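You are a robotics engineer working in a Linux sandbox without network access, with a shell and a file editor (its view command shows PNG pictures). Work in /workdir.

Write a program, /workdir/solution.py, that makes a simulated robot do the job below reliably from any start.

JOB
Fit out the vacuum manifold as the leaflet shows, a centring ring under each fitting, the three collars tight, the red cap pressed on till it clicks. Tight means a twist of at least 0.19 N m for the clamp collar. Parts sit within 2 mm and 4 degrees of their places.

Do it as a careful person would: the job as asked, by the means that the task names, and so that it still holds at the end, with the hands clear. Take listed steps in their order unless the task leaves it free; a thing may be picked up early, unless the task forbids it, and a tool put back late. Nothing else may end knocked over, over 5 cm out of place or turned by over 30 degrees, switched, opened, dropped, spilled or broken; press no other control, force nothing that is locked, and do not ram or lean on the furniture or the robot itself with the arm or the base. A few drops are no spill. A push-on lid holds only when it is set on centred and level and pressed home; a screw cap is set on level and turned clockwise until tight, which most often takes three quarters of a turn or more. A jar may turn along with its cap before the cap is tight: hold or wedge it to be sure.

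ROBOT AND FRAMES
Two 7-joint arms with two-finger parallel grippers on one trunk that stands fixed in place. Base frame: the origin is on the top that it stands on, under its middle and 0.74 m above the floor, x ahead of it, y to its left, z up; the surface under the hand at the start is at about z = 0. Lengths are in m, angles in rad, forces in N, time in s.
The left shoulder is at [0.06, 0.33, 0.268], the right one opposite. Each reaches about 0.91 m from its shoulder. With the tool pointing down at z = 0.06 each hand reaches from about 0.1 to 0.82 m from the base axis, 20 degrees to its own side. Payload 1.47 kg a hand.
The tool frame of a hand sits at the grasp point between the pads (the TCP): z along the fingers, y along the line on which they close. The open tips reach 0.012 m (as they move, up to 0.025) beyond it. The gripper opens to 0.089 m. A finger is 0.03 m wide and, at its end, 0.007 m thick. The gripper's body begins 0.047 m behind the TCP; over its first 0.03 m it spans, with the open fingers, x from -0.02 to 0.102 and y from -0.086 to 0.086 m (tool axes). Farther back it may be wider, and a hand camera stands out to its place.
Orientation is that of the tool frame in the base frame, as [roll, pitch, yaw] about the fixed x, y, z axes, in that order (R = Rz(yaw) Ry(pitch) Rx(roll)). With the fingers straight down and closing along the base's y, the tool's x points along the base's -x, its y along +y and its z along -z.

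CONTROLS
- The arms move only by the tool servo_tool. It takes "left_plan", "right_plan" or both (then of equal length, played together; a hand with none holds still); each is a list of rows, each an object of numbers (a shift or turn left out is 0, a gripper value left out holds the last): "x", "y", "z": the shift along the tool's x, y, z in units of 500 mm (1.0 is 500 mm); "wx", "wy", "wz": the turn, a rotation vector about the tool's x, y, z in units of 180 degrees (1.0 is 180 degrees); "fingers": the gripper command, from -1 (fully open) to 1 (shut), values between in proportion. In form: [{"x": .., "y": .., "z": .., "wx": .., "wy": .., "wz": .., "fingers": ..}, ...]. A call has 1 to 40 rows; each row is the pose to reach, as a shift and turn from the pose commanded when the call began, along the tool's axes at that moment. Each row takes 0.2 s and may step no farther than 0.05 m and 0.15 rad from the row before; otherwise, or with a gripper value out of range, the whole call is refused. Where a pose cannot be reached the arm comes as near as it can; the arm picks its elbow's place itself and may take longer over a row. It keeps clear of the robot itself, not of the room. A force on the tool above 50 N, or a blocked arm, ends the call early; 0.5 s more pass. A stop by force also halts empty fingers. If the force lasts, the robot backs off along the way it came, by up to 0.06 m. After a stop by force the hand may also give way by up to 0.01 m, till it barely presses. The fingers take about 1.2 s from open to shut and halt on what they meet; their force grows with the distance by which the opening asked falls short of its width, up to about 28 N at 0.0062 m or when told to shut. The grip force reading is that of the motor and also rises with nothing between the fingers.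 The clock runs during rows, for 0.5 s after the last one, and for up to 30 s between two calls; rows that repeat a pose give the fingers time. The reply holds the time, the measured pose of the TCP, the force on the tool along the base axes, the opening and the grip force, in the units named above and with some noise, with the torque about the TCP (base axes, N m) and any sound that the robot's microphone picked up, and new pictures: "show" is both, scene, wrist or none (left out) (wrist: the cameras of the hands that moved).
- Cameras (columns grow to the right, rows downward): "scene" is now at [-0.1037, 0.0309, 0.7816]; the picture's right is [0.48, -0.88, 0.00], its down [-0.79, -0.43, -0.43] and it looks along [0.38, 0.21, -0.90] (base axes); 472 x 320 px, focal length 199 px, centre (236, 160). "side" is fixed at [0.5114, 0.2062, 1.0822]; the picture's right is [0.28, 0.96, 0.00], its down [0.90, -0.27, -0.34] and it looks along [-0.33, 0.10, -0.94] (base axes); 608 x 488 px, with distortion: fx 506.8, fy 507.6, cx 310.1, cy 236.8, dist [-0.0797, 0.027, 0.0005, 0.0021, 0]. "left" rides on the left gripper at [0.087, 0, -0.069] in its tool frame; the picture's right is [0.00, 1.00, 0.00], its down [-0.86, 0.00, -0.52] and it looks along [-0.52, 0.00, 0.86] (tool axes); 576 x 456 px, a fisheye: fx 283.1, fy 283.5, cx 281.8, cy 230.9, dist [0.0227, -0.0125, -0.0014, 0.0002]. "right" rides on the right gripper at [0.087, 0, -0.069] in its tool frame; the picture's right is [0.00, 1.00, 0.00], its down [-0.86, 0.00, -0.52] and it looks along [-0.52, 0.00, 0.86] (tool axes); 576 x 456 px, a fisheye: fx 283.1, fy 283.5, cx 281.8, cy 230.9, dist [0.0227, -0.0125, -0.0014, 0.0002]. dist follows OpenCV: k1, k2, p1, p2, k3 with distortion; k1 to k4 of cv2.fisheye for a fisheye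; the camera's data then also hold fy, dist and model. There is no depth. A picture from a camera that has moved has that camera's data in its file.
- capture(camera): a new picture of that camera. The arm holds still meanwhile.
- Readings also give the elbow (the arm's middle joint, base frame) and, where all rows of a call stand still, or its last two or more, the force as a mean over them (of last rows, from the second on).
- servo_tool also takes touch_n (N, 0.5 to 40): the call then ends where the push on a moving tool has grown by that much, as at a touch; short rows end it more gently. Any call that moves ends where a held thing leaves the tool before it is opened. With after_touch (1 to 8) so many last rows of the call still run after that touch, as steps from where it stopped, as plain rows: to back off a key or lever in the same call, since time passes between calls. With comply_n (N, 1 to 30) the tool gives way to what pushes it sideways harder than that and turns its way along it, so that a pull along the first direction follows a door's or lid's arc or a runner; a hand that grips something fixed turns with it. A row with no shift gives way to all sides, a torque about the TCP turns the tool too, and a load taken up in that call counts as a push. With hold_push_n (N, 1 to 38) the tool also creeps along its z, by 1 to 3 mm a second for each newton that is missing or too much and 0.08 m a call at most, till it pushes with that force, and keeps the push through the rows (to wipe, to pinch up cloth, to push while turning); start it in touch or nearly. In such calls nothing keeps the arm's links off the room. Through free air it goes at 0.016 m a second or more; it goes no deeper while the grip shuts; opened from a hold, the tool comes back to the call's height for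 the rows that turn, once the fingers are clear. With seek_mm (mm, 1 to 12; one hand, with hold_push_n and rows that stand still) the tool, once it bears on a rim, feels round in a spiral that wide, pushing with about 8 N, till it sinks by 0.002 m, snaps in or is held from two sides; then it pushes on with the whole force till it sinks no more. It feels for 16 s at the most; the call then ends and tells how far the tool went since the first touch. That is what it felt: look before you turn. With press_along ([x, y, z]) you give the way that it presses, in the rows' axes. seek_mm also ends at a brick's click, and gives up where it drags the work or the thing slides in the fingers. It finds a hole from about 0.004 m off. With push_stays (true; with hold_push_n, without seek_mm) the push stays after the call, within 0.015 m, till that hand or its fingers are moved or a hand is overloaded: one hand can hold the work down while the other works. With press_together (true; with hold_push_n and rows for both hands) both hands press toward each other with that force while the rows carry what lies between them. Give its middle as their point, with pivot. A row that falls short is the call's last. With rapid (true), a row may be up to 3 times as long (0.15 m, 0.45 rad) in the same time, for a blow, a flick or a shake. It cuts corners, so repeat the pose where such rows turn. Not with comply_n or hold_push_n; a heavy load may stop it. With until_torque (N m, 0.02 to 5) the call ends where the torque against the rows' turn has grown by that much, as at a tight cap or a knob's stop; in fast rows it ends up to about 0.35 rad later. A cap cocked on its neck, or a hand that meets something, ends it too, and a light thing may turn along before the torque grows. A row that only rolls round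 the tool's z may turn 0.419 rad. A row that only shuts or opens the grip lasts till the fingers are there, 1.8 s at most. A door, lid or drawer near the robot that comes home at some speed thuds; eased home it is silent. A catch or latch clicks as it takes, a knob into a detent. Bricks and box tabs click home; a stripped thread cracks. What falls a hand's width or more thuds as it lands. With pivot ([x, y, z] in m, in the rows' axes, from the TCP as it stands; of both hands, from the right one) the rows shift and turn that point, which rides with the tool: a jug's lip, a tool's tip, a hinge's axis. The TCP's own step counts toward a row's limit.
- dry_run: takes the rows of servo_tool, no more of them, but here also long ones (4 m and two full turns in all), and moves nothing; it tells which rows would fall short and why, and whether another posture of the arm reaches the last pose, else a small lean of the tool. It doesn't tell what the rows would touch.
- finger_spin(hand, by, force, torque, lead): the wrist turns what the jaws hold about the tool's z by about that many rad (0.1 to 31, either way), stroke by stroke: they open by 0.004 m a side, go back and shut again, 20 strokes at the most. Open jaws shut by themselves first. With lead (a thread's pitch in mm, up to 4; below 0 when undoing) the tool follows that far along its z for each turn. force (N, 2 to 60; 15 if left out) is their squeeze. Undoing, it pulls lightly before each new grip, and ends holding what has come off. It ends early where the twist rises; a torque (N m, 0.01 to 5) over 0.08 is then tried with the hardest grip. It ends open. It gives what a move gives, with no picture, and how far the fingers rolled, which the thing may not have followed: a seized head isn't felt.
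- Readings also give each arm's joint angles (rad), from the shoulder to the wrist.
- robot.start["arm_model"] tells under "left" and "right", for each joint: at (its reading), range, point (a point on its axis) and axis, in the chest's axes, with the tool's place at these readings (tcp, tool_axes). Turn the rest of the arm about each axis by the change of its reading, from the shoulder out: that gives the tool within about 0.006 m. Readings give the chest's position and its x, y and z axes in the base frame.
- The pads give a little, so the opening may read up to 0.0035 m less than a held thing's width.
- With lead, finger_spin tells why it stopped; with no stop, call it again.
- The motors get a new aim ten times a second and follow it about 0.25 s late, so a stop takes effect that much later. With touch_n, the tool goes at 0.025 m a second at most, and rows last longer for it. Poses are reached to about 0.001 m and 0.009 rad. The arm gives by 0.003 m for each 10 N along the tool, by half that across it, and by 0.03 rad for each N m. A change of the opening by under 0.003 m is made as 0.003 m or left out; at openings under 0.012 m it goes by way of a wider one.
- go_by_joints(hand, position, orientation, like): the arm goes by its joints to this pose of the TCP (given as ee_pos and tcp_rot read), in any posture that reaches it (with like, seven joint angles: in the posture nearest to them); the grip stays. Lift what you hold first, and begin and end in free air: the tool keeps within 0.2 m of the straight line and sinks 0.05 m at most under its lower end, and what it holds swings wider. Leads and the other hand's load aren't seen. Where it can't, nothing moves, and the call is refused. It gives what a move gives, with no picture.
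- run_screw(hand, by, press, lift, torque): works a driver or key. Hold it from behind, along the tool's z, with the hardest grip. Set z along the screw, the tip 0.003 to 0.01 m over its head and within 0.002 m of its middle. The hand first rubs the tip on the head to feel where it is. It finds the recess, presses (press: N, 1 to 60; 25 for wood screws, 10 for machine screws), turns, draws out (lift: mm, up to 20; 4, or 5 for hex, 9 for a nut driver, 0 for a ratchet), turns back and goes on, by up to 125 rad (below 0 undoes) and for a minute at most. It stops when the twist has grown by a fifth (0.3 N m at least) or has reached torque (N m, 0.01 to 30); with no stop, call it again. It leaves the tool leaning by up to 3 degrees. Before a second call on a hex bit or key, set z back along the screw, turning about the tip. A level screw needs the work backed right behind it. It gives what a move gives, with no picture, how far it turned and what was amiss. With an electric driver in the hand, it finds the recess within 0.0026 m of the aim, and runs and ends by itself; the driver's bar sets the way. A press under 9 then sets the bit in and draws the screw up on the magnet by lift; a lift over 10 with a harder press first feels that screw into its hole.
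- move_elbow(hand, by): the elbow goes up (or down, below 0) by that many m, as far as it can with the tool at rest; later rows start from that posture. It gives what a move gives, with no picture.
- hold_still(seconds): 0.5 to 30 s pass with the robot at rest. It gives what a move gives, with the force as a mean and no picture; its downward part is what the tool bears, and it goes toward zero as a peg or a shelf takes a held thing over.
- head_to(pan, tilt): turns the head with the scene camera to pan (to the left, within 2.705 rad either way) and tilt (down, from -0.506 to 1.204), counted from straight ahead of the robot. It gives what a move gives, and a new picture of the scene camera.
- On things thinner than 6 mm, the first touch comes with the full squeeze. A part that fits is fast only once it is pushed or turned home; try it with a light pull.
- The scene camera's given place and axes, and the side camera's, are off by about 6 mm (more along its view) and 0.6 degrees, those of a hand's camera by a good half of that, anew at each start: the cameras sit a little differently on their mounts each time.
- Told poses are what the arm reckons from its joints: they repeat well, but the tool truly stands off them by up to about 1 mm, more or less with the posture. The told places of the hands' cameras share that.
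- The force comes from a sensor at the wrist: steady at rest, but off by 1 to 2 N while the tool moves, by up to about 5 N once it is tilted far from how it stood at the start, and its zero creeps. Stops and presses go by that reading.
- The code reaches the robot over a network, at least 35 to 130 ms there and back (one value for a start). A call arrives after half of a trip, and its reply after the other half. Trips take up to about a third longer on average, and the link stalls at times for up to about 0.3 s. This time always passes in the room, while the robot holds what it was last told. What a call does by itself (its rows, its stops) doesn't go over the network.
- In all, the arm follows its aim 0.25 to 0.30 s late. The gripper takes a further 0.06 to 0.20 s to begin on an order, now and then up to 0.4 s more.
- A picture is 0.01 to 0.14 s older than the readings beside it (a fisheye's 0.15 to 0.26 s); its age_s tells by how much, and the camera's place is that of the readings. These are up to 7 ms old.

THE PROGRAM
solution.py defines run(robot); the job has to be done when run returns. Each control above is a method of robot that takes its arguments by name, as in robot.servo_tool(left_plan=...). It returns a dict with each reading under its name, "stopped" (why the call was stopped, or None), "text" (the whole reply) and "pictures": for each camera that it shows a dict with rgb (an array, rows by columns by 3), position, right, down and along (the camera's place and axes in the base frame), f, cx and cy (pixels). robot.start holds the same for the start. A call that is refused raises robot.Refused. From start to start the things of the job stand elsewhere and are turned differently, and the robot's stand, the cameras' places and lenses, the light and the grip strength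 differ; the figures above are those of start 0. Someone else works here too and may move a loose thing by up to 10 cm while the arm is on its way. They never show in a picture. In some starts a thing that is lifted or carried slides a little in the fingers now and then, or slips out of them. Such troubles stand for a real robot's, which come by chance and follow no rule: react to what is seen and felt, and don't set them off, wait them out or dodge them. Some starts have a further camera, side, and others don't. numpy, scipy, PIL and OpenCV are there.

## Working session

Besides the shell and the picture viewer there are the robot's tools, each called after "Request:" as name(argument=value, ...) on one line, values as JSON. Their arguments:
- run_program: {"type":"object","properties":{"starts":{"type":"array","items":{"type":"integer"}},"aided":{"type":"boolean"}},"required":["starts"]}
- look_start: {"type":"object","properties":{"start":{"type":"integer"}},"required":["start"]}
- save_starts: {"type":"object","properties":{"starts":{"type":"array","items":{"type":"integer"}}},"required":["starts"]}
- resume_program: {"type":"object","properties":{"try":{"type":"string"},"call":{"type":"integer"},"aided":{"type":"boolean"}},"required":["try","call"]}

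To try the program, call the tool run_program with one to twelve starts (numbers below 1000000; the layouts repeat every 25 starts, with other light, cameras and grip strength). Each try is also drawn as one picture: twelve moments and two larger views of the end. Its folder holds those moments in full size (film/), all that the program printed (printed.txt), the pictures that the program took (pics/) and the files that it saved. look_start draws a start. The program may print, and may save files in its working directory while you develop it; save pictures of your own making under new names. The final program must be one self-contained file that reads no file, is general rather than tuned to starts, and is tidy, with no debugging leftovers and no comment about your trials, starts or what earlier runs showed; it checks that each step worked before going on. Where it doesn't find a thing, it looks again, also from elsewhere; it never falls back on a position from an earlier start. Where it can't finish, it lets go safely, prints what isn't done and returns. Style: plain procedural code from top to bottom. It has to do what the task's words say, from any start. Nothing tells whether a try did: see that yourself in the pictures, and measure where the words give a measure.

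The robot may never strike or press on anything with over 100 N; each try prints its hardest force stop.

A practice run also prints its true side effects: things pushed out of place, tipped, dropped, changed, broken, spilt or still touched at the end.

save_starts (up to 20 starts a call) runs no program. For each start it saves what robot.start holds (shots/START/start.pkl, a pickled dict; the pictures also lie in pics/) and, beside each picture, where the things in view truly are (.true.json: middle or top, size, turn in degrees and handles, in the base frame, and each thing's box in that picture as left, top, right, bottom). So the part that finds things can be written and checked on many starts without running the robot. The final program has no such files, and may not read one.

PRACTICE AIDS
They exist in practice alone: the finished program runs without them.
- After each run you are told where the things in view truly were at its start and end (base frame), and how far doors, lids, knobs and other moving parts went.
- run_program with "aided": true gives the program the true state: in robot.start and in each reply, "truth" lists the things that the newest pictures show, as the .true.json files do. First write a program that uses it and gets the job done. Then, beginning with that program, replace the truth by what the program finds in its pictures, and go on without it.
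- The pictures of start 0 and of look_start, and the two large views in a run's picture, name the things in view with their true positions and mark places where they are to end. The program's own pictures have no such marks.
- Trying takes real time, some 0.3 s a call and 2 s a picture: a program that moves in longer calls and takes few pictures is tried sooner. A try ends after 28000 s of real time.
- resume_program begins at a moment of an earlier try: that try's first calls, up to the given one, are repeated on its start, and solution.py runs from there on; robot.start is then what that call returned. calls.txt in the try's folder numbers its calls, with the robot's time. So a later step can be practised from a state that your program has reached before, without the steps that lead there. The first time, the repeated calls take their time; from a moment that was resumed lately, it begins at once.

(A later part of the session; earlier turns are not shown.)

```bash
cd /workdir && cat src/f_find.py src/j_run.py
```

```text
# ---------------------------------------------------------------- finding the parts

KIT = ["collar"] * 3 + ["gauge", "valve", "cap"] + ["ring"] * 3 + ["nozzle"]
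# The least clue and the least match of the outline with which a part counts as found.
LEAST = {"ring": (0.3, 0.38), "gauge": (0.25, 0.25), "valve": (0.2, 0.25), "nozzle": (0.03, 0.26),
         "collar": (0.45, 0.28), "cap": (0.45, 0.3)}
GRID_STEP = 0.003


class Part:
    """A part's kind, the middle of its foot (None while it is held or lost), its axis, and the port it sits on."""

    def __init__(self, kind):
        self.kind, self.foot, self.axis, self.port = kind, None, UP, None
        self.fallen = self.missed = self.fast = False


def work_grid(job, step=GRID_STEP, wider=0.0):
    lines = (np.arange(low, high, step) for low, high in (WORK_AREA + [[-wider, 0], [wider, wider]]).T)
    cells = np.stack(np.meshgrid(*lines, 0.0, indexing="ij"), -1)[:, :, 0]
    return placed(cells.reshape(-1, 3), job.manifold).reshape(cells.shape)


def free_table(job, points, without=(), height=0.007):
    """How far places on the table are from the furniture, the robot's trunk and the known parts."""
    room = room_for(job, "left", [*without, 0, 1, 2] + [part for part in job.parts if part.port is not None])
    points = points * [1, 1, 0] + height * UP
    return np.minimum(gap_to_things(points, room), gap_to_trunk(points))


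def best_apart(found):
    found.sort(key=lambda sighting: -sighting[0])
    return [(match, foot) for k, (match, foot) in enumerate(found)
            if all(norm(foot - better) > 0.03 for _, better in found[:k])]


def sightings(job, views, kind, grid, without=()):
    """Places (match, foot) on a grid where pictures may show a standing part of this kind, the likeliest first."""
    free = free_table(job, grid, [*without, "stand"]) > SHAPES[kind].radius - 0.006
    found = []
    for level in (PEG_Z, 0.0) if kind == "ring" else (0.0,):
        clues = clue_map(views, kind, grid + (level + CLUES[kind][1]) * UP, GRID_STEP) * free
        cells = peaks(clues * (clues > LEAST[kind][0]), 7, 20 if kind == "nozzle" else 5)
        found += [confirm(views, kind, foot + level * UP, reach=0.012) for foot in grid[cells]]
    return best_apart(found)


def fallen_sightings(job, views, kind, grid, promise):
    """Places (match, middle) where pictures may show a part of this kind in any pose, the likeliest first."""
    views, free = [mask_parts(job, view) for view in views], free_table(job, grid, ["stand", "berth"], 0.012) > 0.004
    if job.stand is not None and kind == "nozzle":
        free = free * np.where(gap_to_capsule(grid, *placed(PEGS[::2], job.stand), 0.025) < 0, 0.4, 1)
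    clues = np.max([clue_map(views, kind, grid + height * UP, GRID_STEP) for height in (0.016, CLUES[kind][1])], 0)
    clues = clues * free * (clues > 0.35 * LEAST[kind][0]) * promise ** 0.25
    found = []
    for spot in grid[peaks(clues, 11, 8 if kind == "nozzle" else 3)]:
        view = max(views, key=lambda view: weight_of(view, spot + 0.02 * UP))
        match, foot, axis = pose_in([view], kind, spot, 0.04)
        match *= min(1.0, share_shown(view, kind, foot, axis) / 0.6)
        fits = colour_fits([view], kind, foot, axis)
        found.append((match, (foot + axis * SHAPES[kind].height / 2) * [1, 1, 0]) if fits else (0.75 * match, spot))
    return best_apart(found)


def note_stand(job):
    rings = np.array([part.foot for part in job.parts if part.kind == "ring" and part.foot[2] > 0.01])
    if len(rings) == 3:
        along = np.linalg.svd(rings - rings.mean(0))[2][0]
        job.stand = np.append(rings.mean(0)[:2], np.arctan2(along[1], along[0]))


def look_at(job, target, distance, yaws=YAWS[::2], slants=(0.3, 0.7)):
    """A picture of a place from whichever hand gets there best, or None."""
    options = []
    for rank, (stretch, slant) in enumerate(itertools.product((1.0, 1.35), slants)):
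        if min([np.inf] + [option[0] for option in options]) > 3 + rank:
            for hand in HANDS:
                cost, joints = viewpoint(job, hand, target, stretch * distance, yaws, slant)
                options.append((cost + rank, hand, joints))
    _, hand, joints = min(options, key=lambda option: option[0])
    view = None if joints is None else look_from(job, hand, joints)
    return view and mask_furniture(job, view)


def mask_parts(job, view):
    """Blank out the loose parts whose places are known."""
    balls = [part_balls(part.kind, part.foot, part.axis, around=12)
             for part in job.parts if part.foot is not None and part.port is None]
    return hidden_by(view, np.vstack(balls) + [0, 0, 0, 0.001], 0.025) if balls else view


def look_round(job, spot, earlier):
    """A close picture of a spot from a side well away from those of earlier pictures, or None."""
    bearings = [np.arctan2(*(spot - view.place)[1::-1]) for view in earlier]
    apart = np.abs(wrap(YAWS[:, None] - np.array(bearings))).min(1, initial=np.pi)
    for (distance, slants), least in itertools.product(((0.19, (0.45, 0.2)), (0.24, (0.7, 0.45))), (2.2, 1.3, 0.7)):
        view = look_at(job, spot, distance, YAWS[apart > least][::2], slants)
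        if view:
            return mask_parts(job, view)
    return None


def inspect(job, part, spot):
    """Fit a part near a spot in two close pictures, and take it as found if a third one bears that out."""
    kind, least, views = part.kind, LEAST[part.kind][1], []
    for _ in range(2):
        views += filter(None, [look_round(job, spot + 0.01 * UP, views)])
    if not views:
        return
    match, foot, axis = pose_in(views, kind, spot, 0.04)
    note("inspect %.2f/%d" % (match, len(views)), 1000 * foot, 10 * axis)
    middle = foot + axis * SHAPES[kind].height / 2
    possible = foot[2] > rest_height(kind, axis) - 0.008 and free_table(job, middle, ["stand", "berth"], middle[2]) > 0
    if match < 0.85 * least or not possible or not colour_fits(views, kind, foot, axis):
        return
    witness = look_round(job, middle, views)
    if witness and share_shown(witness, kind, foot, axis) > 0.5:
        note("witness %.2f" % fit_outline(witness, kind, foot, axis, reach=0.004)[0])
        if fit_outline(witness, kind, foot, axis, reach=0.004)[0] < 0.7 * least:
            return
        match, foot, axis = best_pose(views + [witness], kind, [(middle, axis)])
    else:
        least += 0.05
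    if kind in ("cap", "collar") and abs(axis[2]) < 0.5 and axis @ part.axis < -0.8:
        foot, axis = turned_over(kind, foot, axis)  # it was laid down the other way round
    raised = foot[2] - rest_height(kind, axis)
    note("%.2f %.1f" % (match, 1000 * raised))
    if match > least and raised > -0.005:
        part.foot, part.axis = foot - raised * (raised < 0.0025) * UP, axis


def lose(job, part, near):
    """Note that a part has to be looked for near a place, in any pose."""
    job.last_seen, part.foot, part.fallen = near, None, True


def lost_parts(job):
    return [part for part in job.parts if part.foot is None]


def take_stock(job, views, grid, promise, thorough):
    """Accept the missing parts that pictures show well; gives (part, spot) for those that need a closer look."""
    hunches = []
    for kind in dict.fromkeys(part.kind for part in lost_parts(job)):
        lost = [part for part in lost_parts(job) if part.kind == kind]
        if thorough or any(part.fallen for part in lost):
            hunches += [(lost[0], spot) for match, spot in fallen_sightings(job, views, kind, grid, promise) if match > 0.2]
            continue
        for match, foot in sightings(job, views, kind, grid):
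            if lost and match > LEAST[kind][1] and max(weight_of(view, foot + 0.02 * UP) for view in views) > 0.35:
                lost[0].axis, lost.pop(0).foot = UP, foot
            elif lost and match > 0.17:
                hunches.append((lost[0], foot * [1, 1, 0]))
    return hunches


def search(job, views, near=None):
    """Look about till no part is missing: near a place at first, if one is given, or else over the whole table."""
    if near is not None and port_under(job, near) is not None:
        for part in lost_parts(job):
            inspect(job, part, np.append(port_place(job.manifold, port_under(job, near))[:2], SEAT_Z[part.kind]))
        if not lost_parts(job):
            return
    grid = work_grid(job, wider=0.0 if near is None else 0.08)
    promise = 1.0 if near is None else 0.03 + np.exp(-(norm(grid - near * [1, 1, 0]) / 0.12) ** 2)
    promise = promise * (free_table(job, grid, ["stand", "berth"], 0.012) > 0.004)
    followed = {kind: [] for kind in KIT}
    for count in range(20):
        seen = sum((weight_of(view, grid + 0.02 * UP) for view in views), np.zeros(grid.shape[:2]))
        need = ring_mean(promise * np.exp(-seen / 0.4), 0, 0.05, GRID_STEP) * (promise > 0)
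        if views and (near is not None or count > 5 or need.max() < 0.5):
            hunches = [(part, spot) for part, spot in take_stock(job, views, grid, promise, count > 10)
                       if all(norm(spot - old) > 0.025 for old in followed[part.kind])]
            for part, spot in hunches[:2]:
                if part.foot is None:
                    followed[part.kind].append(spot)
                    inspect(job, part, spot)
            if not lost_parts(job):
                return
        target = grid[np.unravel_index(need.argmax(), need.shape)]
        promise = promise * (1 - 0.9 * np.exp(-(norm(grid - target) / 0.06) ** 2))
        views = views + list(filter(None, [look_at(job, target, 0.3)]))
    raise Missing("not found: " + ", ".join(part.kind for part in lost_parts(job)))


def refit(view, part):
    """Fit a part again in a close picture, also at other heights or upside down; gives the match, foot and axis."""
    match, foot = fit_outline(view, part.kind, part.foot, part.axis, reach=0.012)
    best = (match, foot, part.axis)
    if part.kind == "ring" and part.axis[2] == 1 and part.foot[2] < 0.03:
        for level in (0.0, PEG_Z):
            match, foot = fit_outline(view, "ring", np.append(part.foot[:2], level), reach=0.018)
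            best = (match, foot, UP) if match > best[0] + 0.03 else best
    if part.kind in ("cap", "collar") and abs(part.axis[2]) == 1:
        middle = foot + part.axis * SHAPES[part.kind].height / 2
        shifts = level_grid((0, 0), 0.0016, 0.0004).reshape(-1, 3)
        upright, inverted = (evidence(view, part.kind, middle, axis, shifts).max() for axis in (UP, -UP))
        axis = -UP if inverted > 1.25 * max(upright, 1) else UP
        best = (match, middle - axis * SHAPES[part.kind].height / 2, axis)
    elif part.kind == "cap" and shows_mouth(view, foot, part.axis):
        best = (match, *turned_over("cap", foot, part.axis))
    return best


def recheck(job, view, target):
    """Find a part and its neighbours again in a close picture; True if all still stand as they stood."""
    loose = [part for part in job.parts if part.port is None]
    before = {part: part.foot for part in loose}
    unsure = [part for part in loose if part is not target
              and fit_outline(view, part.kind, part.foot, part.axis)[0] < 0.75 * LEAST[part.kind][1]]
    match, foot, axis = refit(view, target)
    note("hover %.2f" % match, 1000 * (foot - target.foot))
    if match > 0.85 * LEAST[target.kind][1]:
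        target.foot, target.axis = foot, axis
    else:
        target.foot = None
    grid = level_grid(before[target], 0.13, GRID_STEP)
    for kind in dict.fromkeys(part.kind for part in unsure):
        for match, foot in sightings(job, [view], kind, grid, unsure):
            movers = [part for part in unsure if part.kind == kind and norm(part.foot - foot) < 0.13]
            if movers and match > LEAST[kind][1] + 0.06 and (target.foot is not None or kind != target.kind):
                part = min(movers, key=lambda mover: norm(mover.foot - foot))
                part.foot, part.axis = foot, UP
                unsure.remove(part)
    if target.foot is None:
        search(job, [view], before[target])
        return False
    return all(norm(part.foot - before[part]) < 0.007 for part in loose)


def find_furniture(job):
    """Find the manifold and the leaflet with the head's camera, turning the head and the arms if need be."""
    pan, tilt = job.state["head pan, tilt"]
    views = []
    for more_pan, swing in itertools.product((0.0, -0.5, 0.5), (0.0, 0.9)):
        if views:
            order(job, "head_to", pan=float(pan + more_pan), tilt=float(tilt))
            for hand in HANDS if swing else ():
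                joints = reading(job, hand, "joint angles")
                go_by_joints(job, hand, joints, np.append(joints[0] - swing * np.sign(joints[0]), joints[1:]))
        views.append(look(job, "scene"))
        sure, job.manifold = max(map(find_manifold, views), key=lambda found: found[0])
        if sure > 0.9:
            sure, job.leaflet = max((find_leaflet([view], job.manifold) for view in views), key=lambda found: found[0])
            if sure > 0.45:
                return
    raise Setback("the manifold and the leaflet were not found")


# ---------------------------------------------------------------- the job

PORT_NAMES = ("GAUGE", "VENT", "PUMP")
STEPS = [("ring", 0), ("ring", 1), ("ring", 2), ("gauge", 0), ("valve", 1), ("nozzle", 2),
         ("collar", 0), ("collar", 1), ("collar", 2), ("cap", 2)]


def get_bearings(job):
    for hand in HANDS:
        job.aim[hand] = tool_pose(job, hand)
        stand_up(job, hand)
    for last_try in (False, False, True):
        try:
            if not job.manifold_for:
                find_furniture(job)
            views = []
            for hand in sorted(HANDS, key=lambda hand: -norm(SHOULDER[hand][:2] - job.manifold[:2])):
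                views += calibrate(job, hand)
            search(job, [mask_furniture(job, view) for view in views])
            return note_stand(job)
        except Setback as trouble:
            if last_try:
                raise
            note("SET:", trouble)
            print(f"Setback: {trouble}.")


def open_steps(job):
    """The steps (kind, port, part if it is there already) that are still to be done, in the leaflet's order."""
    steps = [(kind, port, next((part for part in stack_on(job, port) if part.kind == kind), None)) for kind, port in STEPS]
    return [(kind, port, part) for kind, port, part in steps if not part or kind in ("collar", "cap") and not part.fast]


def work_through(job):
    rounds = dict.fromkeys(STEPS, 0)
    while open_steps(job):
        kind, port, part = open_steps(job)[0]
        rounds[kind, port] += 1
        if rounds[kind, port] > 16:
            raise Setback(f"too many tries with the {kind}")
        try:
            for hand in HANDS:
                free_hand(job, hand)
            if not part:
                move_on(job, kind, port)
            elif kind == "collar":
                tighten(job, part)
            else:
                press_home(job, part)
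        except (Setback, job.robot.Refused) as trouble:
            note("SET:", trouble)
            print(f"Setback: {trouble}.")
            job.shunned.append(job.last_goal)
            rounds[kind, port] += 2 * isinstance(trouble, Missing)


def run(robot):
    job = SimpleNamespace(
        robot=robot, state=dict(robot.start), aim={}, parts=[Part(kind) for kind in KIT], stand=None, manifold_for={},
        parked=dict.fromkeys(HANDS, True), grip=dict.fromkeys(HANDS), back_out=dict.fromkeys(HANDS),
        opened_to=dict.fromkeys(HANDS, FULL_WIDTH), last_seen=None, let_slip=False,
        trail=dict.fromkeys(HANDS), last_goal=PARKED, shunned=[], rng=np.random.default_rng(0),
        mount_error={camera: np.zeros(6) for camera in HANDS + ("scene",)})
    job.margin, job.slack, job.graze, job.berth = SQUEEZES[0]
    try:
        get_bearings(job)
        work_through(job)
    except (Setback, robot.Refused) as trouble:
        print(f"Giving up: {trouble}.")
    for hand in HANDS:
        try:
            free_hand(job, hand)
            if not job.parked[hand]:
                park(job, hand)
        except (Setback, robot.Refused) as trouble:
            print(f"Setback: {trouble}.")
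    left = ", ".join(f"{kind} on {PORT_NAMES[port]}" for kind, port, _ in open_steps(job))
    print(f"Not done: {left}." if left else "The manifold is fitted out.")
```

```bash
cd /workdir && ls *.py | tr '\n' ' '; echo; cat hook.py; cat build.py; sed -n 1,5p runs/041_start321/calls.txt | cut -c1-300; ls runs/041_start321/pics | head -20
```

```text
build.py c244.py c244b.py c244c.py c249.py c249b.py c249c.py c301.py c301b.py c301c.py c301d.py c309.py cam.py chk244.py dev.py dev2.py e1.py e2.py e3.py e4.py e5.py ed.py f1.py f2.py final.py final_023.py final_028.py final_031.py final_036.py final_041.py hook.py hx.py k0.py k1.py k2.py k3.py kin.py lay.py lay2.py lg.py lib.py lib_031.py m1.py m2.py m3.py m4.py mastmodel.py mc.py mc2.py mc3.py mkdrag.py mkres.py mont.py sh.py solution.py t1.py t10.py t11.py t12.py t13.py t14.py t15.py t16.py t17.py t2.py t20.py t21.py t22.py t23.py t24.py t25.py t26.py t27.py t28.py t29.py t3.py t30.py t31.py t32.py t33.py t34.py t35.py t36.py t37.py t4.py t40.py t41.py t42.py t43.py t5.py t6.py t7.py t8.py t9.py tail.py tr.py tv.py unused.py x1.py x2.py x3.py x4.py x5.py x6.py x7.py 


import pickle as _pk, os as _os, sys as _sys
np.set_printoptions(precision=1, suppress=True, linewidth=200)
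_n = [0, 0]
_log = open("log.txt", "w")
def note(*a):
    first = str(a[0]) if a else ""
    _log.write(("\n" if first[:4] in ("ring", "gaug", "valv", "nozz", "coll", "cap2", "turn", "cap ", "SET:") else "") + " ".join(map(str, a)) + "; "); _log.flush()
_order = order
def order(job, control, **arguments):
    _n[1] += 1
    reply = _order(job, control, **arguments)
    if control == "capture":
        _n[0] += 1
        cam = arguments["camera"]
        f = _sys._getframe(); names = []
        while f and len(names) < 5: names.append(f.f_code.co_name); f = f.f_back
        if "calibrate" not in names: _log.write(f"v{_n[0]} ")
        _pk.dump(dict(camera=cam, picture=reply["pictures"][cam], truth=reply.get("truth"), tag=names[2:], call=_n[1],
                      error=job.mount_error[cam], manifold=getattr(job, "manifold", None), leaflet=getattr(job, "leaflet", None),
                      mounts=dict(job.mount_error), manifold_for=dict(job.manifold_for), stand=job.stand,
                      parts=[(p.kind, p.foot, p.axis, p.port) for p in job.parts],
                      grip={h: g and (g.part.kind, g.foot, g.lean) for h, g in job.grip.items()},
                      state={k: v for k, v in job.state.items() if k.startswith(("left_", "right_", "t")) and k not in ("text", "truth")}),
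                 open(f"v{_n[0]:03d}.pkl", "wb"))
    else:
        odd = [l for l in reply["text"].splitlines() if "heard" in l]
        if reply["stopped"] and not ("touch_n" in arguments or "until_torque" in arguments): odd.append(reply["stopped"][:90])
        if reply["stopped"] and "leaves" in reply["stopped"] + "" or reply["stopped"] and "held" in reply["stopped"]: odd.append(reply["stopped"][:90])
        big = max(np.abs(reply[h + "_force"]).max() for h in HANDS)
        if big > 30 or reply["stopped"] and "50" in reply["stopped"]: odd.append("FORCE %.0f %s %s" % (big, [f.name for f in __import__("traceback").extract_stack()[-5:-2]], (reply["stopped"] or "")[:80]))
        if odd: _log.write(f"<<call {_n[1]} {control} {odd}>> ")
    return reply
import glob,sys
parts=sorted(glob.glob('/workdir/src/[a-y]_*.py'))
text=''.join(open(p).read() for p in parts)
open('/workdir/lib.py','w').write(text)
if len(sys.argv)>1: open('/workdir/solution.py','w').write(text+open(sys.argv[1]).read())
1 1.2 s servo_tool
2 3.2 s go_by_joints
3 4.7 s servo_tool
4 6.9 s go_by_joints
5 7.0 s capture
000_left.json
000_left.png
000_right.json
000_right.png
000_scene.json
000_scene.png
000_side.json
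000_side.png
006_scene.json
006_scene.png
012_right.json
012_right.png
017_right.json
017_right.png
020_right.json
020_right.png
024_right.json
024_right.png
027_right.json
027_right.png
```

```bash
cd /workdir && cat src/g_plan.py | head -120; cat mkres.py; cat mont.py
```

```text
# ---------------------------------------------------------------- planning a transfer

# How each part is taken: height of the finger tips over its foot, its width there, and where to hold it when it lies.
HOLD = {"ring": (0.002, 0.035, 0.005), "gauge": (0.036, 0.030, 0.05), "valve": (0.035, 0.0267, 0.046),
        "nozzle": (0.010, 0.0245, 0.026), "collar": (0.009, 0.0534, 0.016), "cap": (0.005, 0.021, 0.016)}
# Height of each part's foot when it is let go on a port.
SEAT_Z = {"ring": 0.072, "gauge": 0.078, "valve": 0.078, "nozzle": 0.078, "collar": 0.0735, "cap": 0.1155}
FITTINGS = ("gauge", "valve", "nozzle")
LEANS = (0.0, 0.25, -0.25, 0.5, -0.5, 0.8, -0.8)
LEAN_RANGE = (-0.55, 1.15)
PUSH_LENGTH = 0.08
# From roomy to tight: clearance kept, spare opening of the fingers, leeway for a load, and berth given to the leaflet.
SQUEEZES = ((0.004, 0.016, 0.0, 0.015), (0.001, 0.009, 0.013, 0.015), (0.001, 0.009, 0.013, 0.003))
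# How far from upright a part may be let go and still drop on to its foot.
RIGHTS_ITSELF = {"ring": 1.0, "gauge": 0.3, "valve": 0.35, "nozzle": 0.45, "collar": 0.7, "cap": 0.4}


def on_its_head(part):
    return part.axis[2] < -0.66


def places_to_hold(part):
    """(cost, width between the fingers, height over its foot) for the places at which a fallen part can be taken."""
    usual, diameter = HOLD[part.kind][1:], 2 * SHAPES[part.kind].radius
    if part.kind not in FITTINGS:
        return [(0, diameter, SHAPES[part.kind].height / 2) if on_its_head(part) else (0, *usual)]
    return [(0, diameter, 0.002)] if on_its_head(part) else [(0, *usual), (8, diameter, 0.002)]


def grip_at(part, width, foot, axis, lean):
    """A held part: its width, its foot, axis and covering balls in the tool's frame, and the lean to set it down with."""
    return SimpleNamespace(part=part, width=width, foot=foot, axis=axis, lean=lean, balls=part_balls(part.kind, foot, axis))


def usual_grip(part, lean):
    height, width, _ = HOLD[part.kind]
    axis = UP @ pointing_down(0, lean)
    return grip_at(part, width, tip_reach(width) * UP - (height + 0.009 * abs(np.sin(lean))) * axis, axis, lean)


def way_out(job, hand, pose, shifts, room, width, load):
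    """The best posture for a pose from which the tool can go straight by one of some shifts; a load may graze at first."""
    joints, costs = (found[:4] for found in ranked_postures(job, hand, pose, room, width, margin=job.margin))
    for shift in shifts if len(joints) else ():
        passed, reached = follow(hand, joints, pose[0] + shift, pose[1])
        gaps = clearance(hand, passed.reshape(-1, 7), room, width, load).reshape(len(passed), -1)
        leeway = 0 if load is None else job.graze * np.maximum(0, 1 - np.arange(len(passed))[:, None] / 4)
        for k in np.flatnonzero(reached & ((gaps + leeway).min(0) > job.margin - 0.002) & (gaps[-1] > 0.008)):
            return SimpleNamespace(cost=costs[k] + 40 * np.maximum(0, 0.02 - gaps[:, k]).mean(), hand=hand, axes=pose[1],
                                   shift=shift, near=joints[k], above=passed[-1, k])
    return None


def best_way(job, hand, grip, foot, attitudes, lift, without, taking):
    """The best way for a hand, in one of some attitudes, to take a part whose foot is here or to set it here."""
    room, ways = room_for(job, hand, without), []
    for axes in attitudes:
        shifts = [axes[:, 2] * lift / axes[2, 2], lift * UP] if taking and -0.99 < axes[2, 2] < -0.6 else [lift * UP]
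        ways.append(way_out(job, hand, (foot - axes @ grip.foot, axes), shifts, room, grip.width + job.slack,
                            grip.balls if taking else None))
    ways = [way for way in ways if way and clearance(hand, way.near, room, grip.width, hand_only=True)[0] > -0.001]
    for way in sorted(ways, key=lambda way: way.cost)[:6]:
        if parked_choice(job, OTHER[hand], [way.near, way.above])[1] > 0.003:
            way.grip, way.foot = grip, foot
            return way
    return None


def stack_on(job, port):
    return [part for part in job.parts if part.port == port]


def stack_top(job, port):
    return max([PORT_TOP] + [part.foot[2] + SHAPES[part.kind].height for part in stack_on(job, port)])


def off_port(job, foot, port):
    return norm((foot - port_place(job.manifold, port))[:2])


def port_under(job, foot):
    return next((port for port in range(3) if off_port(job, foot, port) < 0.02 and foot[2] > 0.05), None)


def way_over_port(job, hand, grip, foot, attitudes, port):
    without = [port, grip.part] + [part for part in stack_on(job, port) if grip.part.kind != "collar" or part.kind == "ring"]
    lift = max(max(stack_top(job, port) + 0.05, 0.165) - foot[2], 0.06)
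    return best_way(job, hand, grip, foot, attitudes, lift, without, False)


def way_to_port(job, hand, grip, port):
    foot = np.append(port_place(job.manifold, port)[:2], SEAT_Z[grip.part.kind])
    return way_over_port(job, hand, grip, foot, pointing_down(YAWS, grip.lean), port)


def way_to_part(job, hand, grip, attitudes):
    part = grip.part
    if port_under(job, part.foot) is not None:
        return way_over_port(job, hand, grip, part.foot, attitudes, port_under(job, part.foot))
    lowest = part.foot[2] - rest_height(part.kind, part.axis)
    return best_way(job, hand, grip, part.foot, attitudes, max(0.1 - lowest, 0.08), [part], True)


def near_edge(job, points):
    """How far places are outside the middle of the table, where a part can roll a little without falling off."""
    x, y, _ = ((points - job.manifold * [1, 1, 0]) @ rot_z(job.manifold[2])).T
    return np.max([np.abs(x) - 0.42, -0.15 - y, y - 0.3, 0 * x], 0)


def finger_depth(axes, width):
    """How far the fingers reach down under the TCP."""
    balls = hand_balls(width)
    return (balls[:, 3] - balls[:, :3] @ axes[2]).max()


def way_to_table(job, hand, grip, near):
    """A way to set a held part down on a free stretch of the table."""
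    spots = work_grid(job, 0.04)[4:-3, 2:-2].reshape(-1, 3)
from c249c import *
def make(R,first,second,stand,done,loose,lost,near,extra=''):
    sv=as_view(pic(sorted(glob.glob(f'runs/{R}/pics/*_scene.png'))[1]),np.zeros(6)); sv.depth=np.full_like(depth_map(sv,np.array([[0,0,-5.]]),np.array([0.001])),9)
    s,man=find_manifold(sv); _,leaf=find_leaflet([sv],man)
    job=SimpleNamespace(manifold=man,mount_error={h:np.zeros(6) for h in HANDS},manifold_for={})
    for h,a,b in (first,second): solve_mount(job,h,views_of(R,h,a,b))
    L=lambda a:f"np.array({np.round(a,6).tolist()})"
    me,mf=job.mount_error,job.manifold_for
    open('x7.py','w').write(f'''

# dev only: go on from a resumed moment
def get_bearings(job):
    job.manifold, job.leaflet = {L(job.manifold)}, {L(leaf)}
    job.mount_error.update(left={L(me['left'])}, right={L(me['right'])})
    job.manifold_for.update(left={L(mf['left'])}, right={L(mf['right'])})
    job.stand = {L(stand)}
    for hand in HANDS:
        job.aim[hand], job.parked[hand] = tool_pose(job, hand), False
    for kind, port in STEPS[:{done}]:
        part = next(p for p in job.parts if p.kind == kind and p.foot is None)
        part.port, part.foot = port, np.append(port_place(job.manifold, port)[:2], SEAT_Z[kind])
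    for kind, x, y in {loose}:
        next(p for p in job.parts if p.kind == kind and p.foot is None).foot = np.array([x, y, 0.0])
    lose(job, lost_parts(job)[0], {L(near)})
'''+extra)
    open('hx.py','w').write(open('hook.py').read()+open('x7.py').read())
PUSHLOG='''

_servo = servo
def servo(job, hand, *a, **k):
    r = _servo(job, hand, *a, **k)
    if any(f.name == "push_out" for f in __import__("traceback").extract_stack()):
        note("\\n  push", hand, "aim", 1000 * a[0], "at", 1000 * tool_pose(job, hand)[0], "tips", 1000 * point_of(job, hand, tip_reach(0) * UP), "F", reading(job, hand, "force"), r and r["stopped"], [l[:400] for l in r["text"].splitlines() if not l.startswith(("left_", "right_", "chest", "head", "t:", "truth"))])
    return r
_push_out = push_out
def push_out(job, part, way):
    note("way", way.hand, 1000 * part.foot, 1000 * way.place, 1000 * way.push, 10 * way.axes.T.ravel(), way.near)
    _push_out(job, part, way)
    look(job, way.hand)
    if STOP: raise ValueError("dev stop")
'''
if __name__=='__main__':
    make('036_start301',('left',10,40),('right',44,70),[0.174,-0.073,np.radians(-11)],2,
     (("gauge",.038,-.112),("valve",.38,-.178),("nozzle",.091,.072),("collar",.533,-.366),("collar",.414,-.319),("collar",.289,-.428),("cap",.456,-.545)),'ring',[0.11,-0.266,0.05],PUSHLOG+'STOP = int(%s)\n'%sys.argv[1])
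import sys, cv2, numpy as np
def mont(files, out, cols=3, scale=1.0, labels=None):
    ims=[cv2.imread(f) if isinstance(f,str) else f for f in files]
    ims=[cv2.resize(i,None,fx=scale,fy=scale,interpolation=cv2.INTER_CUBIC if scale>1 else cv2.INTER_AREA) if scale!=1 else i for i in ims]
    H=max(i.shape[0] for i in ims); W=max(i.shape[1] for i in ims)
    rows=(len(ims)+cols-1)//cols
    M=np.zeros((rows*H,cols*W,3),np.uint8)
    for k,i in enumerate(ims):
        r,c=divmod(k,cols)
        M[r*H:r*H+i.shape[0],c*W:c*W+i.shape[1]]=i
        l=labels[k] if labels else (files[k][-24:] if isinstance(files[k],str) else str(k))
        cv2.putText(M,str(l),(c*W+3,r*H+14),0,0.45,(0,255,255),1)
    cv2.imwrite(out,M)
if __name__=='__main__':
    mont(sys.argv[4:],sys.argv[1],int(sys.argv[2]),float(sys.argv[3]))
```

```bash
cd /workdir && cat src/h_hand.py src/i_finish.py
```

```text
# ---------------------------------------------------------------- taking and setting down

TRIES_ROUND = [radius * rot_z(angle)[:, 0] for radius, first in ((0.0012, 0), (0.0024, 0.5))
               for angle in first + np.arange(6) * np.pi / 3]


def point_of(job, hand, local):
    place, axes = tool_pose(job, hand)
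    return place + axes @ local


def bring(job, hand, local, target, **options):
    """Take a point that rides with the tool to a target, allowing for how far the arm falls short of its aim."""
    return servo(job, hand, job.aim[hand][0] + target - point_of(job, hand, local), **options)


def shift_by(job, hand, shift, **options):
    return servo(job, hand, job.aim[hand][0] + shift, **options)


def rise(job, hand):
    """Go back up to where the hand began to come down."""
    if job.back_out[hand] is not None:
        servo(job, hand, job.back_out[hand], step=0.012)
        if norm(tool_pose(job, hand)[0] - job.back_out[hand]) > 0.01:
            servo(job, hand, job.back_out[hand], step=0.012)
    job.back_out[hand] = None


def holds(job, hand):
    return abs(reading(job, hand, "width") - job.grip[hand].width) < 0.006 and not job.let_slip


def check_held(job, hand):
    if not holds(job, hand):
        raise Setback(f"the {job.grip[hand].part.kind} slipped out of the fingers")


def miss(job, part, message):
    """Give up a grasp; at every second one the part's pose is no longer trusted."""
    if part.missed:
        lose(job, part, part.foot)
    part.missed = not part.missed
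    raise Setback(message)


def take(job, way, onward):
    """Pick a part up. False if things are not as they were seen, so that another plan is needed."""
    hand, part, local = way.hand, way.grip.part, way.grip.foot
    travel(job, hand, way.above, [way.near, onward.above, onward.near])
    set_opening(job, hand, way.grip.width + job.slack)
    view = look(job, hand)
    if not recheck(job, view if port_under(job, part.foot) is not None else mask_furniture(job, view), part):
        return False
    job.back_out[hand] = job.aim[hand][0]
    bring(job, hand, local, part.foot + way.shift)
    for target, step in ((part.foot + 0.008 * unit(way.shift), 0.005), (part.foot, 0.002)):
        bring(job, hand, local, target, step=step, touch_n=6)
        if norm(point_of(job, hand, local) - target) > 0.004:
            miss(job, part, f"the fingers met something on their way to the {part.kind}")
    view = look(job, hand)
    here, nearby = (fit_outline(view, part.kind, part.foot, part.axis, reach)[0] for reach in (0.0025, 0.009))
    note("near %.2f/%.2f" % (here, nearby))
    if here < max(0.45 * LEAST[part.kind][1], 0.6 * nearby):
        miss(job, part, f"the {part.kind} is not between the fingers")
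    place, axes = tool_pose(job, hand)
    width = set_opening(job, hand, 0)
    if abs(width - way.grip.width) > 0.004:
        miss(job, part, f"the fingers did not get the {part.kind}")
    job.grip[hand] = grip_at(part, way.grip.width, (part.foot - place) @ axes * [1, 0, 1], way.grip.axis, way.grip.lean)
    part.foot, part.missed, job.let_slip = None, False, False
    shift_by(job, hand, 0.007 * UP, step=0.004)
    check_held(job, hand)
    rise(job, hand)
    check_held(job, hand)
    return True


def refit_grip(job, hand, view):
    """Allow for a part that has slid down in the fingers; one that has turned in them has to be taken anew."""
    grip, (place, axes) = job.grip[hand], tool_pose(job, hand)
    pads = (tip_reach(grip.width) - 0.004) * UP
    fits = []
    for tilt in (0, -0.1, 0.1, -0.2, 0.2, -0.35, 0.35):
        foot, axis = place + axes @ (pads + rot_y(tilt) @ (grip.foot - pads)), axes @ rot_y(tilt) @ grip.axis
        match, slid = fit_outline(view, grip.part.kind, foot - 0.006 * UP, axis, 0.011, np.array([UP, 0.2 * axes[:, 1]]))
        fits.append((match + 0.07 * (tilt == 0), tilt, slid - foot, (slid - place) @ axes, axis @ axes))
    match, tilt, slide, foot, axis = max(fits, key=lambda fit: fit[0])
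    note("grip %.2f" % match, tilt or "", 1000 * slide[2:])
    if match > 0.25 and (tilt or abs(slide[2]) > 0.0012):
        job.grip[hand] = grip_at(grip.part, grip.width, foot * [1, 0, 1], axis, grip.lean - tilt)
    if match > 0.25 and tilt:
        raise Setback(f"the {grip.part.kind} has turned in the fingers")


def seat_in(job, view, hand, port):
    """The middle of a port, measured on the topmost thing that the next part has to go over."""
    stack = sorted(stack_on(job, port), key=lambda part: part.foot[2] + SHAPES[part.kind].height)
    kind, level = (stack[-1].kind, stack[-1].foot[2]) if stack else ("port", BORE_Z)
    kind = "clamped nozzle" if any(part.fast for part in stack) else kind
    guess = np.append(port_place(job.manifold_for[hand], port)[:2], level)
    grip, (place, axes) = job.grip[hand], tool_pose(job, hand)
    view = hidden_by(view, part_balls(grip.part.kind, place + axes @ grip.foot, axes @ grip.axis, around=18))
    shown = share_shown(view, kind, guess)
    match, foot = fit_outline(view, kind, guess, reach=0.004)
    note("seat %.2f/%.1f" % (match, shown), 1000 * (foot - guess)[:2])
    if shown > 0.4 and match > (0.27 if kind in ("port", "ring") else 0.19) and norm(foot - guess) < 0.003:
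        return foot
    if shown < 0.4 or kind == "clamped nozzle" or kind not in ("port", "ring") and match > 0.13:
        return guess
    if stack:
        stack[-1].port = None
    raise Setback(f"port {port + 1} does not look as it should")


def lower_onto(job, hand, seat, free_to):
    """Lower the held part till it touches, and try round about if it stays high."""
    def touch_down(spot):
        bring(job, hand, job.grip[hand].foot, spot - 0.004 * UP, step=0.001, touch_n=3)
        check_held(job, hand)
        note("touch", 1000 * (point_of(job, hand, job.grip[hand].foot) - seat))
        return point_of(job, hand, job.grip[hand].foot)[2] - seat[2]

    def move_over(spot, height, **options):
        bring(job, hand, job.grip[hand].foot, np.append(spot[:2], height), **options)
        check_held(job, hand)

    # A collar that is round the flange drops home by itself; moving it sideways there would unseat the fitting.
    low_enough, clear = (0.006, 0.012) if job.grip[hand].part.kind == "collar" else (0.0018, 0.0)
    move_over(seat, point_of(job, hand, job.grip[hand].foot)[2])
    for step in (0.005, 0.002):
        move_over(seat, free_to, step=step, touch_n=6)
    tried = [(touch_down(seat), np.zeros(3))]
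    if tried[0][0] > low_enough:
        refit_grip(job, hand, look(job, hand))
        tried = [(point_of(job, hand, job.grip[hand].foot)[2] - seat[2], np.zeros(3))]
    for offset in TRIES_ROUND + [None]:
        if tried[-1][0] < max(low_enough, min(tried[0][0] - 0.002, 0.004)):
            return
        offset = min(tried, key=lambda trial: trial[0] + 0.3 * norm(trial[1]))[1] if offset is None else offset
        shift_by(job, hand, max(0.003, clear - tried[-1][0]) * UP)
        move_over(seat + offset, point_of(job, hand, job.grip[hand].foot)[2])
        tried.append((touch_down(seat + offset), offset))
    if tried[-1][0] > 0.007:
        raise Setback(f"the {job.grip[hand].part.kind} does not go down on its seat")


def let_go(job, hand):
    grip, job.grip[hand] = job.grip[hand], None
    axis = tool_pose(job, hand)[1] @ grip.axis
    grip.part.foot, grip.part.axis = point_of(job, hand, grip.foot), UP if axis[2] > 0.97 else axis
    set_opening(job, hand, grip.width + job.slack)
    rise(job, hand)


def check_seated(job, hand, part, seat, port):
    view = look(job, hand)
    match, foot = fit_outline(view, part.kind, seat, reach=0.005)
    note("set %.2f" % match, 1000 * (foot - seat)[:2])
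    if match < 0.75 * LEAST[part.kind][1] or norm(foot - seat) > 0.002:
        raise Setback(f"the {part.kind} does not sit right on port {port + 1}")
    part.foot, part.axis, part.port = foot, UP, port


def put_on(job, way, port):
    hand, part = way.hand, way.grip.part
    travel(job, hand, way.above, [way.near])
    check_held(job, hand)
    view = look(job, hand)
    refit_grip(job, hand, view)
    seat = np.append(seat_in(job, view, hand, port)[:2], SEAT_Z[part.kind])
    job.back_out[hand] = job.aim[hand][0]
    try:
        lower_onto(job, hand, seat, max(seat[2] + 0.009, stack_top(job, port) + (0.004 if part.kind == "cap" else -0.009)))
        let_go(job, hand)
    except Setback:
        if holds(job, hand):
            raise
        free_hand(job, hand)
    check_seated(job, hand, part, seat, port)


def put_down(job, way):
    """Set the held part on the table; one that does not stand upright there will be looked for anew."""
    hand, part = way.hand, way.grip.part
    travel(job, hand, way.above, [way.near])
    job.back_out[hand] = job.aim[hand][0]
    for height, step, touch in ((0.012, 0.005, 6), (-0.004, 0.001, 3)):
        check_held(job, hand)
        bring(job, hand, job.grip[hand].foot, way.foot + height * UP, step=step, touch_n=touch)
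    let_go(job, hand)
    part.foot, part.fallen = part.foot * [1, 1, 0], True
    if part.axis[2] < 1:
        lose(job, part, part.foot)


def push_out(job, part, way):
    """Push a part out of a corner with the shut fingers; it will be looked for anew."""
    hand = way.hand
    set_opening(job, hand, 0)
    travel(job, hand, way.above, [way.near])
    lose(job, part, part.foot + way.push)
    job.back_out[hand] = job.aim[hand][0]
    bring(job, hand, np.zeros(3), way.place, step=0.005, touch_n=5)
    behind, pushed = job.aim[hand][0], 0.0
    if norm(tool_pose(job, hand)[0] - way.place) < 0.004:
        shift_by(job, hand, way.push, step=0.003, touch_n=6)
        pushed = norm(tool_pose(job, hand)[0] - way.place)
        servo(job, hand, behind, step=0.008)
    rise(job, hand)
    if pushed < PUSH_LENGTH / 2:
        raise Setback(f"the {part.kind} could not be pushed out of its corner")


def free_hand(job, hand):
    """Leave a hand empty and clear of the table: set down what it holds, or note where it lost it."""
    grip = job.grip[hand]
    if grip and not holds(job, hand):
        lose(job, grip.part, point_of(job, hand, grip.foot))
        job.grip[hand] = None
    if not job.grip[hand] and job.back_out[hand] is not None:
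        set_opening(job, hand, min(max(reading(job, hand, "width"), job.opened_to[hand]), FULL_WIDTH))
    rise(job, hand)
    if job.grip[hand]:
        way = way_to_table(job, hand, grip, tool_pose(job, hand)[0])
        if not way:
            raise Setback(f"no room to set the {grip.part.kind} down")
        put_down(job, way)


def move_on(job, kind, port):
    """Bring a part of this kind to a port, or work towards that: stand it up, or get room round it."""
    if lost_parts(job):
        search(job, [], job.last_seen)
    loose = [part for part in job.parts if part.port is None]
    wanted = sorted((part for part in loose if part.kind == kind), key=lambda part: off_port(job, part.foot, port))
    neighbours = sorted((part for part in loose if part.kind != kind and norm(part.foot - wanted[0].foot) < 0.11),
                        key=lambda part: norm(part.foot - wanted[0].foot))
    plans = (plan_move(job, part, port if part.kind == kind else None) for part in wanted + neighbours)
    plan = next(filter(None, plans), None)
    if not plan:
        way = port_under(job, wanted[0].foot) is None and plan_push(job, wanted[0])
        note("<<push>>", bool(way))
        if way:
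            return push_out(job, wanted[0], way)
        lose(job, wanted[0], wanted[0].foot)
        raise Setback(f"no hand gets at the {kind}")
    way, onward, direct = plan
    note("%s%d %s c%.1f l%.2f>%.2f" % (way.grip.part.kind, port, way.hand[0], way.cost + onward.cost, np.arccos(-way.axes[2, 2]), way.grip.lean), "" if direct else "<<stage>>")
    if take(job, way, onward):
        if direct:
            put_on(job, onward, port)
        else:
            put_down(job, onward)


# ---------------------------------------------------------------- tightening and pressing

TURNING_Z = 0.105
TURNING_OPENING = 0.063
LEAD = 0.00037
WANTED_TWIST = 0.26
LEAST_TWIST = 0.215


def way_to_turn(job, collar):
    """A way down to a collar with room for a long clockwise stroke."""
    options = []
    for hand, yaw in itertools.product(HANDS, YAWS):
        room = room_for(job, hand, [collar.port] + stack_on(job, collar.port))
        pose = (np.append(collar.foot[:2], TURNING_Z), pointing_down(yaw))
        way = way_out(job, hand, pose, [0.11 * UP], room, TURNING_OPENING, None)
        if way:
            sweep = way.near + np.arange(13)[:, None] * 0.2 * np.eye(7)[6] * SIGN[hand][6]
            free = (clearance(hand, sweep, room, TURNING_OPENING) > 0.004) & (np.abs(sweep[:, 6]) < 2.7)
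            way.sweep = sweep[:np.append(free, False).argmin()]
            if len(way.sweep) > 4:
                options.append((way.cost + 20 / len(way.sweep), len(options), way))
    for _, _, way in sorted(options)[:8]:
        if parked_choice(job, OTHER[way.hand], [way.above, *way.sweep[::3]])[1] > 0.003:
            return way
    raise Setback(f"no room to turn the collar on port {collar.port + 1}")


def twist_home(job, hand):
    """Turn on in small steps till the twist is high enough or rises no more; gives the highest twist."""
    highest = 0.0
    for _ in range(25):
        highest = max(highest, reading(job, hand, "ft_torque")[2] - job.idle_twist)
        note("%.2f" % (reading(job, hand, "ft_torque")[2] - job.idle_twist))
        if highest > WANTED_TWIST:
            break
        place, axes = job.aim[hand]
        servo(job, hand, place, axes @ rot_z(0.03), rest=2)
    return highest


def tighten(job, collar):
    way = way_to_turn(job, collar)
    hand, stroke = way.hand, 0.2 * (len(way.sweep) - 1)
    travel(job, hand, way.above, way.sweep[::3])
    set_opening(job, hand, TURNING_OPENING)
    match, foot = fit_outline(look(job, hand), "collar", collar.foot, reach=0.004)
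    note("turn %s %.1f %.2f" % (hand[0], stroke, match), 1000 * (foot - collar.foot)[:2])
    if match < 0.6 * LEAST["collar"][1]:
        raise Setback(f"the collar on port {collar.port + 1} is not as it was left")
    start = np.append(foot[:2], TURNING_Z)
    job.back_out[hand] = job.aim[hand][0]
    bring(job, hand, np.zeros(3), start + way.shift)
    for target in (start + 0.01 * UP, start):
        if bring(job, hand, np.zeros(3), target, step=0.005, touch_n=6)["stopped"]:
            raise Setback("the fingers met something on their way to the collar")
    start, turned, twist = job.aim[hand][0], 0.0, 0.0
    while turned < 30 and twist < LEAST_TWIST:
        job.idle_twist = order(job, "hold_still", seconds=0.5)[f"{hand}_ft_torque"][2]
        if abs(set_opening(job, hand, 0) - HOLD["collar"][1]) > 0.004:
            raise Setback("the fingers did not get the collar")
        reply = servo(job, hand, start - LEAD * stroke * UP, way.axes @ rot_z(stroke), turn_step=0.12, until_torque=0.12)
        turned += max(to_rotvec(way.axes.T @ tool_pose(job, hand)[1])[2], 0.5)
        if reply["stopped"]:
            note("stop %.1f" % turned)
            twist = twist_home(job, hand)
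        set_opening(job, hand, TURNING_OPENING)
        servo(job, hand, start, way.axes, turn_step=0.4)
    rise(job, hand)
    if twist < LEAST_TWIST:
        raise Setback(f"the collar on port {collar.port + 1} does not get tight")
    collar.foot, collar.fast = np.append(collar.foot[:2], 0.067), True


def clicked(reply):
    return any("heard" in line and ("snap" in line or "click" in line) for line in reply["text"].splitlines())


def press_home(job, cap):
    """Press on the cap with the shut fingers till it clicks."""
    top = cap.foot + SHAPES["cap"].height * UP
    tips = tip_reach(0) * UP
    rooms = {hand: room_for(job, hand, stack_on(job, cap.port)) for hand in HANDS}
    ways = [way_out(job, hand, (top + tips, pointing_down(yaw)), [0.07 * UP], rooms[hand], 0.0, None)
            for hand, yaw in itertools.product(HANDS, YAWS)]
    way = min((way for way in ways if way), key=lambda way: way.cost, default=None)
    if not way:
        raise Setback("no hand gets over the cap")
    hand = way.hand
    travel(job, hand, way.above, [way.near])
    match, foot = fit_outline(look(job, hand), "cap", cap.foot, reach=0.005)
    if match < LEAST["cap"][1]:
        cap.port = None
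        raise Setback("the cap is no longer on the nozzle")
    top = np.append(foot[:2], top[2])
    set_opening(job, hand, 0)
    job.back_out[hand] = job.aim[hand][0]
    for height in (0.06, 0.012, 0.006):
        bring(job, hand, tips, top + height * UP, step=0.005, touch_n=6, rest=2)
    idle = reading(job, hand, "force")
    reply = bring(job, hand, tips, top - 0.004 * UP, step=0.001, touch_n=3)
    note("cap touch", 1000 * (point_of(job, hand, tips) - top))
    for _ in range(25):
        force = reading(job, hand, "force") - idle
        if clicked(reply) or force[2] > 44:
            break
        reply = shift_by(job, hand, 0.0002 * force * [1, 1, 0] - 0.0015 * UP, rest=2)
    note("%.0f/%.0f@%.1f" % (force[2], norm(force[:2]), 1000 * (point_of(job, hand, tips) - top)[2]))
    rise(job, hand)
    if not clicked(reply):
        raise Setback("the cap did not click")
    cap.fast = True
```

```bash
cd /workdir && cat runs/041_start321/pics/024_right.json; ls runs/041_start321/pics/*.png | sed 's/.*\///' | tr '\n' ' '; grep -n "" runs/041_start321/calls.txt | sed -n 250,340p | cut -d: -f2- | tr '\n' ';'
```

```text
{"position": [0.2673, 0.2884, 0.211], "right": [1.0, 0.0018, 0.0013], "down": [0.0008, -0.8564, 0.5164], "along": [0.0021, -0.5164, -0.8564], "f": 283.1, "cx": 281.8, "cy": 230.9, "fy": 283.5, "dist": [0.0227, -0.0125, -0.0014, 0.0002], "model": "fisheye", "age_s": 0.213}000_left.png 000_right.png 000_scene.png 000_side.png 006_scene.png 012_right.png 017_right.png 020_right.png 024_right.png 027_right.png 031_right.png 034_right.png 038_right.png 044_left.png 047_left.png 051_left.png 054_left.png 058_left.png 061_left.png 065_left.png 068_left.png 073_left.png 077_left.png 083_right.png 088_left.png 1001_left.png 1007_right.png 1013_left.png 1018_right.png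 1024_left.png 1027_left.png 102_right.png 1030_left.png 1033_left.png 1036_left.png 1040_left.png 1043_left.png 1046_left.png 1049_left.png 1052_left.png 1055_left.png 1058_left.png 1065_right.png 1069_right.png 1075_left.png 1081_right.png 1087_left.png 1092_left.png 1097_left.png 1104_left.png 110_right.png 1110_right.png 1113_right.png 1117_right.png 1121_left.png 1127_left.png 1131_right.png 1135_right.png 1140_left.png 1144_left.png 1150_right.png 1156_left.png 1160_left.png 1163_left.png 1166_left.png 116_left.png 1172_right.png 120_left.png 124_left.png 127_left.png 132_left.png 139_right.png 146_left.png 152_left.png 158_left.png 164_left.png 173_left.png 178_left.png 183_left.png 190_left.png 199_left.png 203_left.png 209_left.png 215_left.png 224_left.png 228_left.png 234_left.png 243_left.png 246_left.png 249_left.png 253_left.png 257_left.png 262_left.png 277_left.png 282_left.png 289_left.png 297_left.png 301_left.png 307_left.png 314_left.png 323_left.png 327_left.png 332_left.png 340_left.png 343_left.png 346_left.png 349_left.png 353_left.png 356_left.png 361_left.png 367_left.png 378_left.png 382_left.png 385_left.png 388_left.png 391_left.png 394_left.png 398_left.png 402_left.png 405_left.png 408_left.png 411_left.png 414_left.png 418_left.png 423_right.png 426_right.png 432_left.png 436_left.png 439_left.png 445_right.png 449_right.png 456_left.png 461_right.png 467_left.png 472_left.png 477_right.png 481_right.png 486_left.png 491_left.png 494_left.png 500_right.png 505_left.png 511_left.png 515_left.png 518_left.png 521_left.png 526_left.png 529_left.png 532_left.png 538_left.png 544_left.png 550_left.png 553_left.png 557_left.png 560_left.png 563_left.png 566_left.png 569_left.png 572_left.png 578_right.png 584_left.png 590_right.png 593_right.png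 598_left.png 602_left.png 605_left.png 609_left.png 612_left.png 620_right.png 624_right.png 631_left.png 637_left.png 640_left.png 647_right.png 651_right.png 654_right.png 658_right.png 665_left.png 672_right.png 677_left.png 681_left.png 687_right.png 690_right.png 696_left.png 700_left.png 706_right.png 710_right.png 716_left.png 719_left.png 722_left.png 725_left.png 728_left.png 731_left.png 734_left.png 737_left.png 740_left.png 743_left.png 746_left.png 749_left.png 752_left.png 756_left.png 759_left.png 762_left.png 769_right.png 774_left.png 778_right.png 781_right.png 785_left.png 793_left.png 801_right.png 805_right.png 812_right.png 816_right.png 822_left.png 825_left.png 828_left.png 834_right.png 838_right.png 843_right.png 848_right.png 852_right.png 858_left.png 862_left.png 865_left.png 869_left.png 874_right.png 880_left.png 883_left.png 886_left.png 889_left.png 893_left.png 896_left.png 902_right.png 906_right.png 911_left.png 914_left.png 917_left.png 923_right.png 927_right.png 932_left.png 935_left.png 942_left.png 947_left.png 950_left.png 955_left.png 961_right.png 965_right.png 969_right.png 973_right.png 981_left.png 984_left.png 988_left.png 991_left.png 995_left.png 998_left.png 250 418.6 s servo_tool;251 419.4 s servo_tool;252 422.3 s servo_tool;253 423.6 s servo_tool;254 425.8 s servo_tool;255 426.9 s hold_still;256 427.0 s capture;257 431.1 s go_by_joints;258 432.4 s servo_tool;259 433.6 s hold_still;260 433.7 s capture;261 434.7 s servo_tool;262 439.4 s servo_tool;263 440.9 s servo_tool;264 442.0 s hold_still;265 442.1 s capture;266 444.2 s servo_tool;267 445.3 s servo_tool;268 447.7 s servo_tool;269 449.7 s go_by_joints;270 451.6 s go_by_joints;271 452.7 s hold_still;272 452.8 s capture;273 454.1 s servo_tool;274 458.0 s servo_tool;275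 458.8 s servo_tool;276 461.8 s servo_tool;277 463.0 s servo_tool;278 465.3 s servo_tool;279 466.4 s hold_still;280 466.5 s capture;281 469.8 s go_by_joints;282 471.2 s servo_tool;283 472.3 s hold_still;284 472.4 s capture;285 473.5 s servo_tool;286 477.9 s servo_tool;287 479.6 s servo_tool;288 480.7 s hold_still;289 480.8 s capture;290 482.4 s servo_tool;291 483.5 s servo_tool;292 485.9 s servo_tool;293 488.9 s go_by_joints;294 490.9 s servo_tool;295 492.0 s hold_still;296 492.1 s capture;297 499.3 s go_by_joints;298 500.4 s hold_still;299 500.5 s capture;300 505.1 s go_by_joints;301 506.2 s hold_still;302 506.3 s capture;303 512.8 s go_by_joints;304 513.9 s hold_still;305 514.0 s capture;306 518.6 s go_by_joints;307 519.7 s hold_still;308 519.8 s capture;309 526.4 s go_by_joints;310 527.5 s hold_still;311 527.7 s capture;312 535.3 s go_by_joints;313 536.5 s go_by_joints;314 538.2 s servo_tool;315 539.3 s hold_still;316 539.4 s capture;317 540.5 s servo_tool;318 545.2 s servo_tool;319 546.6 s servo_tool;320 547.7 s hold_still;321 547.9 s capture;322 549.6 s servo_tool;323 550.6 s servo_tool;324 553.1 s servo_tool;325 559.4 s go_by_joints;326 562.1 s servo_tool;327 563.8 s servo_tool;328 565.4 s servo_tool;329 568.0 s go_by_joints;330 569.7 s servo_tool;331 570.8 s hold_still;332 570.9 s capture;333 578.3 s go_by_joints;334 579.4 s hold_still;335 579.5 s capture;336 583.9 s go_by_joints;337 585.0 s hold_still;338 585.1 s capture;339 591.3 s go_by_joints;340 592.4 s hold_still;
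```

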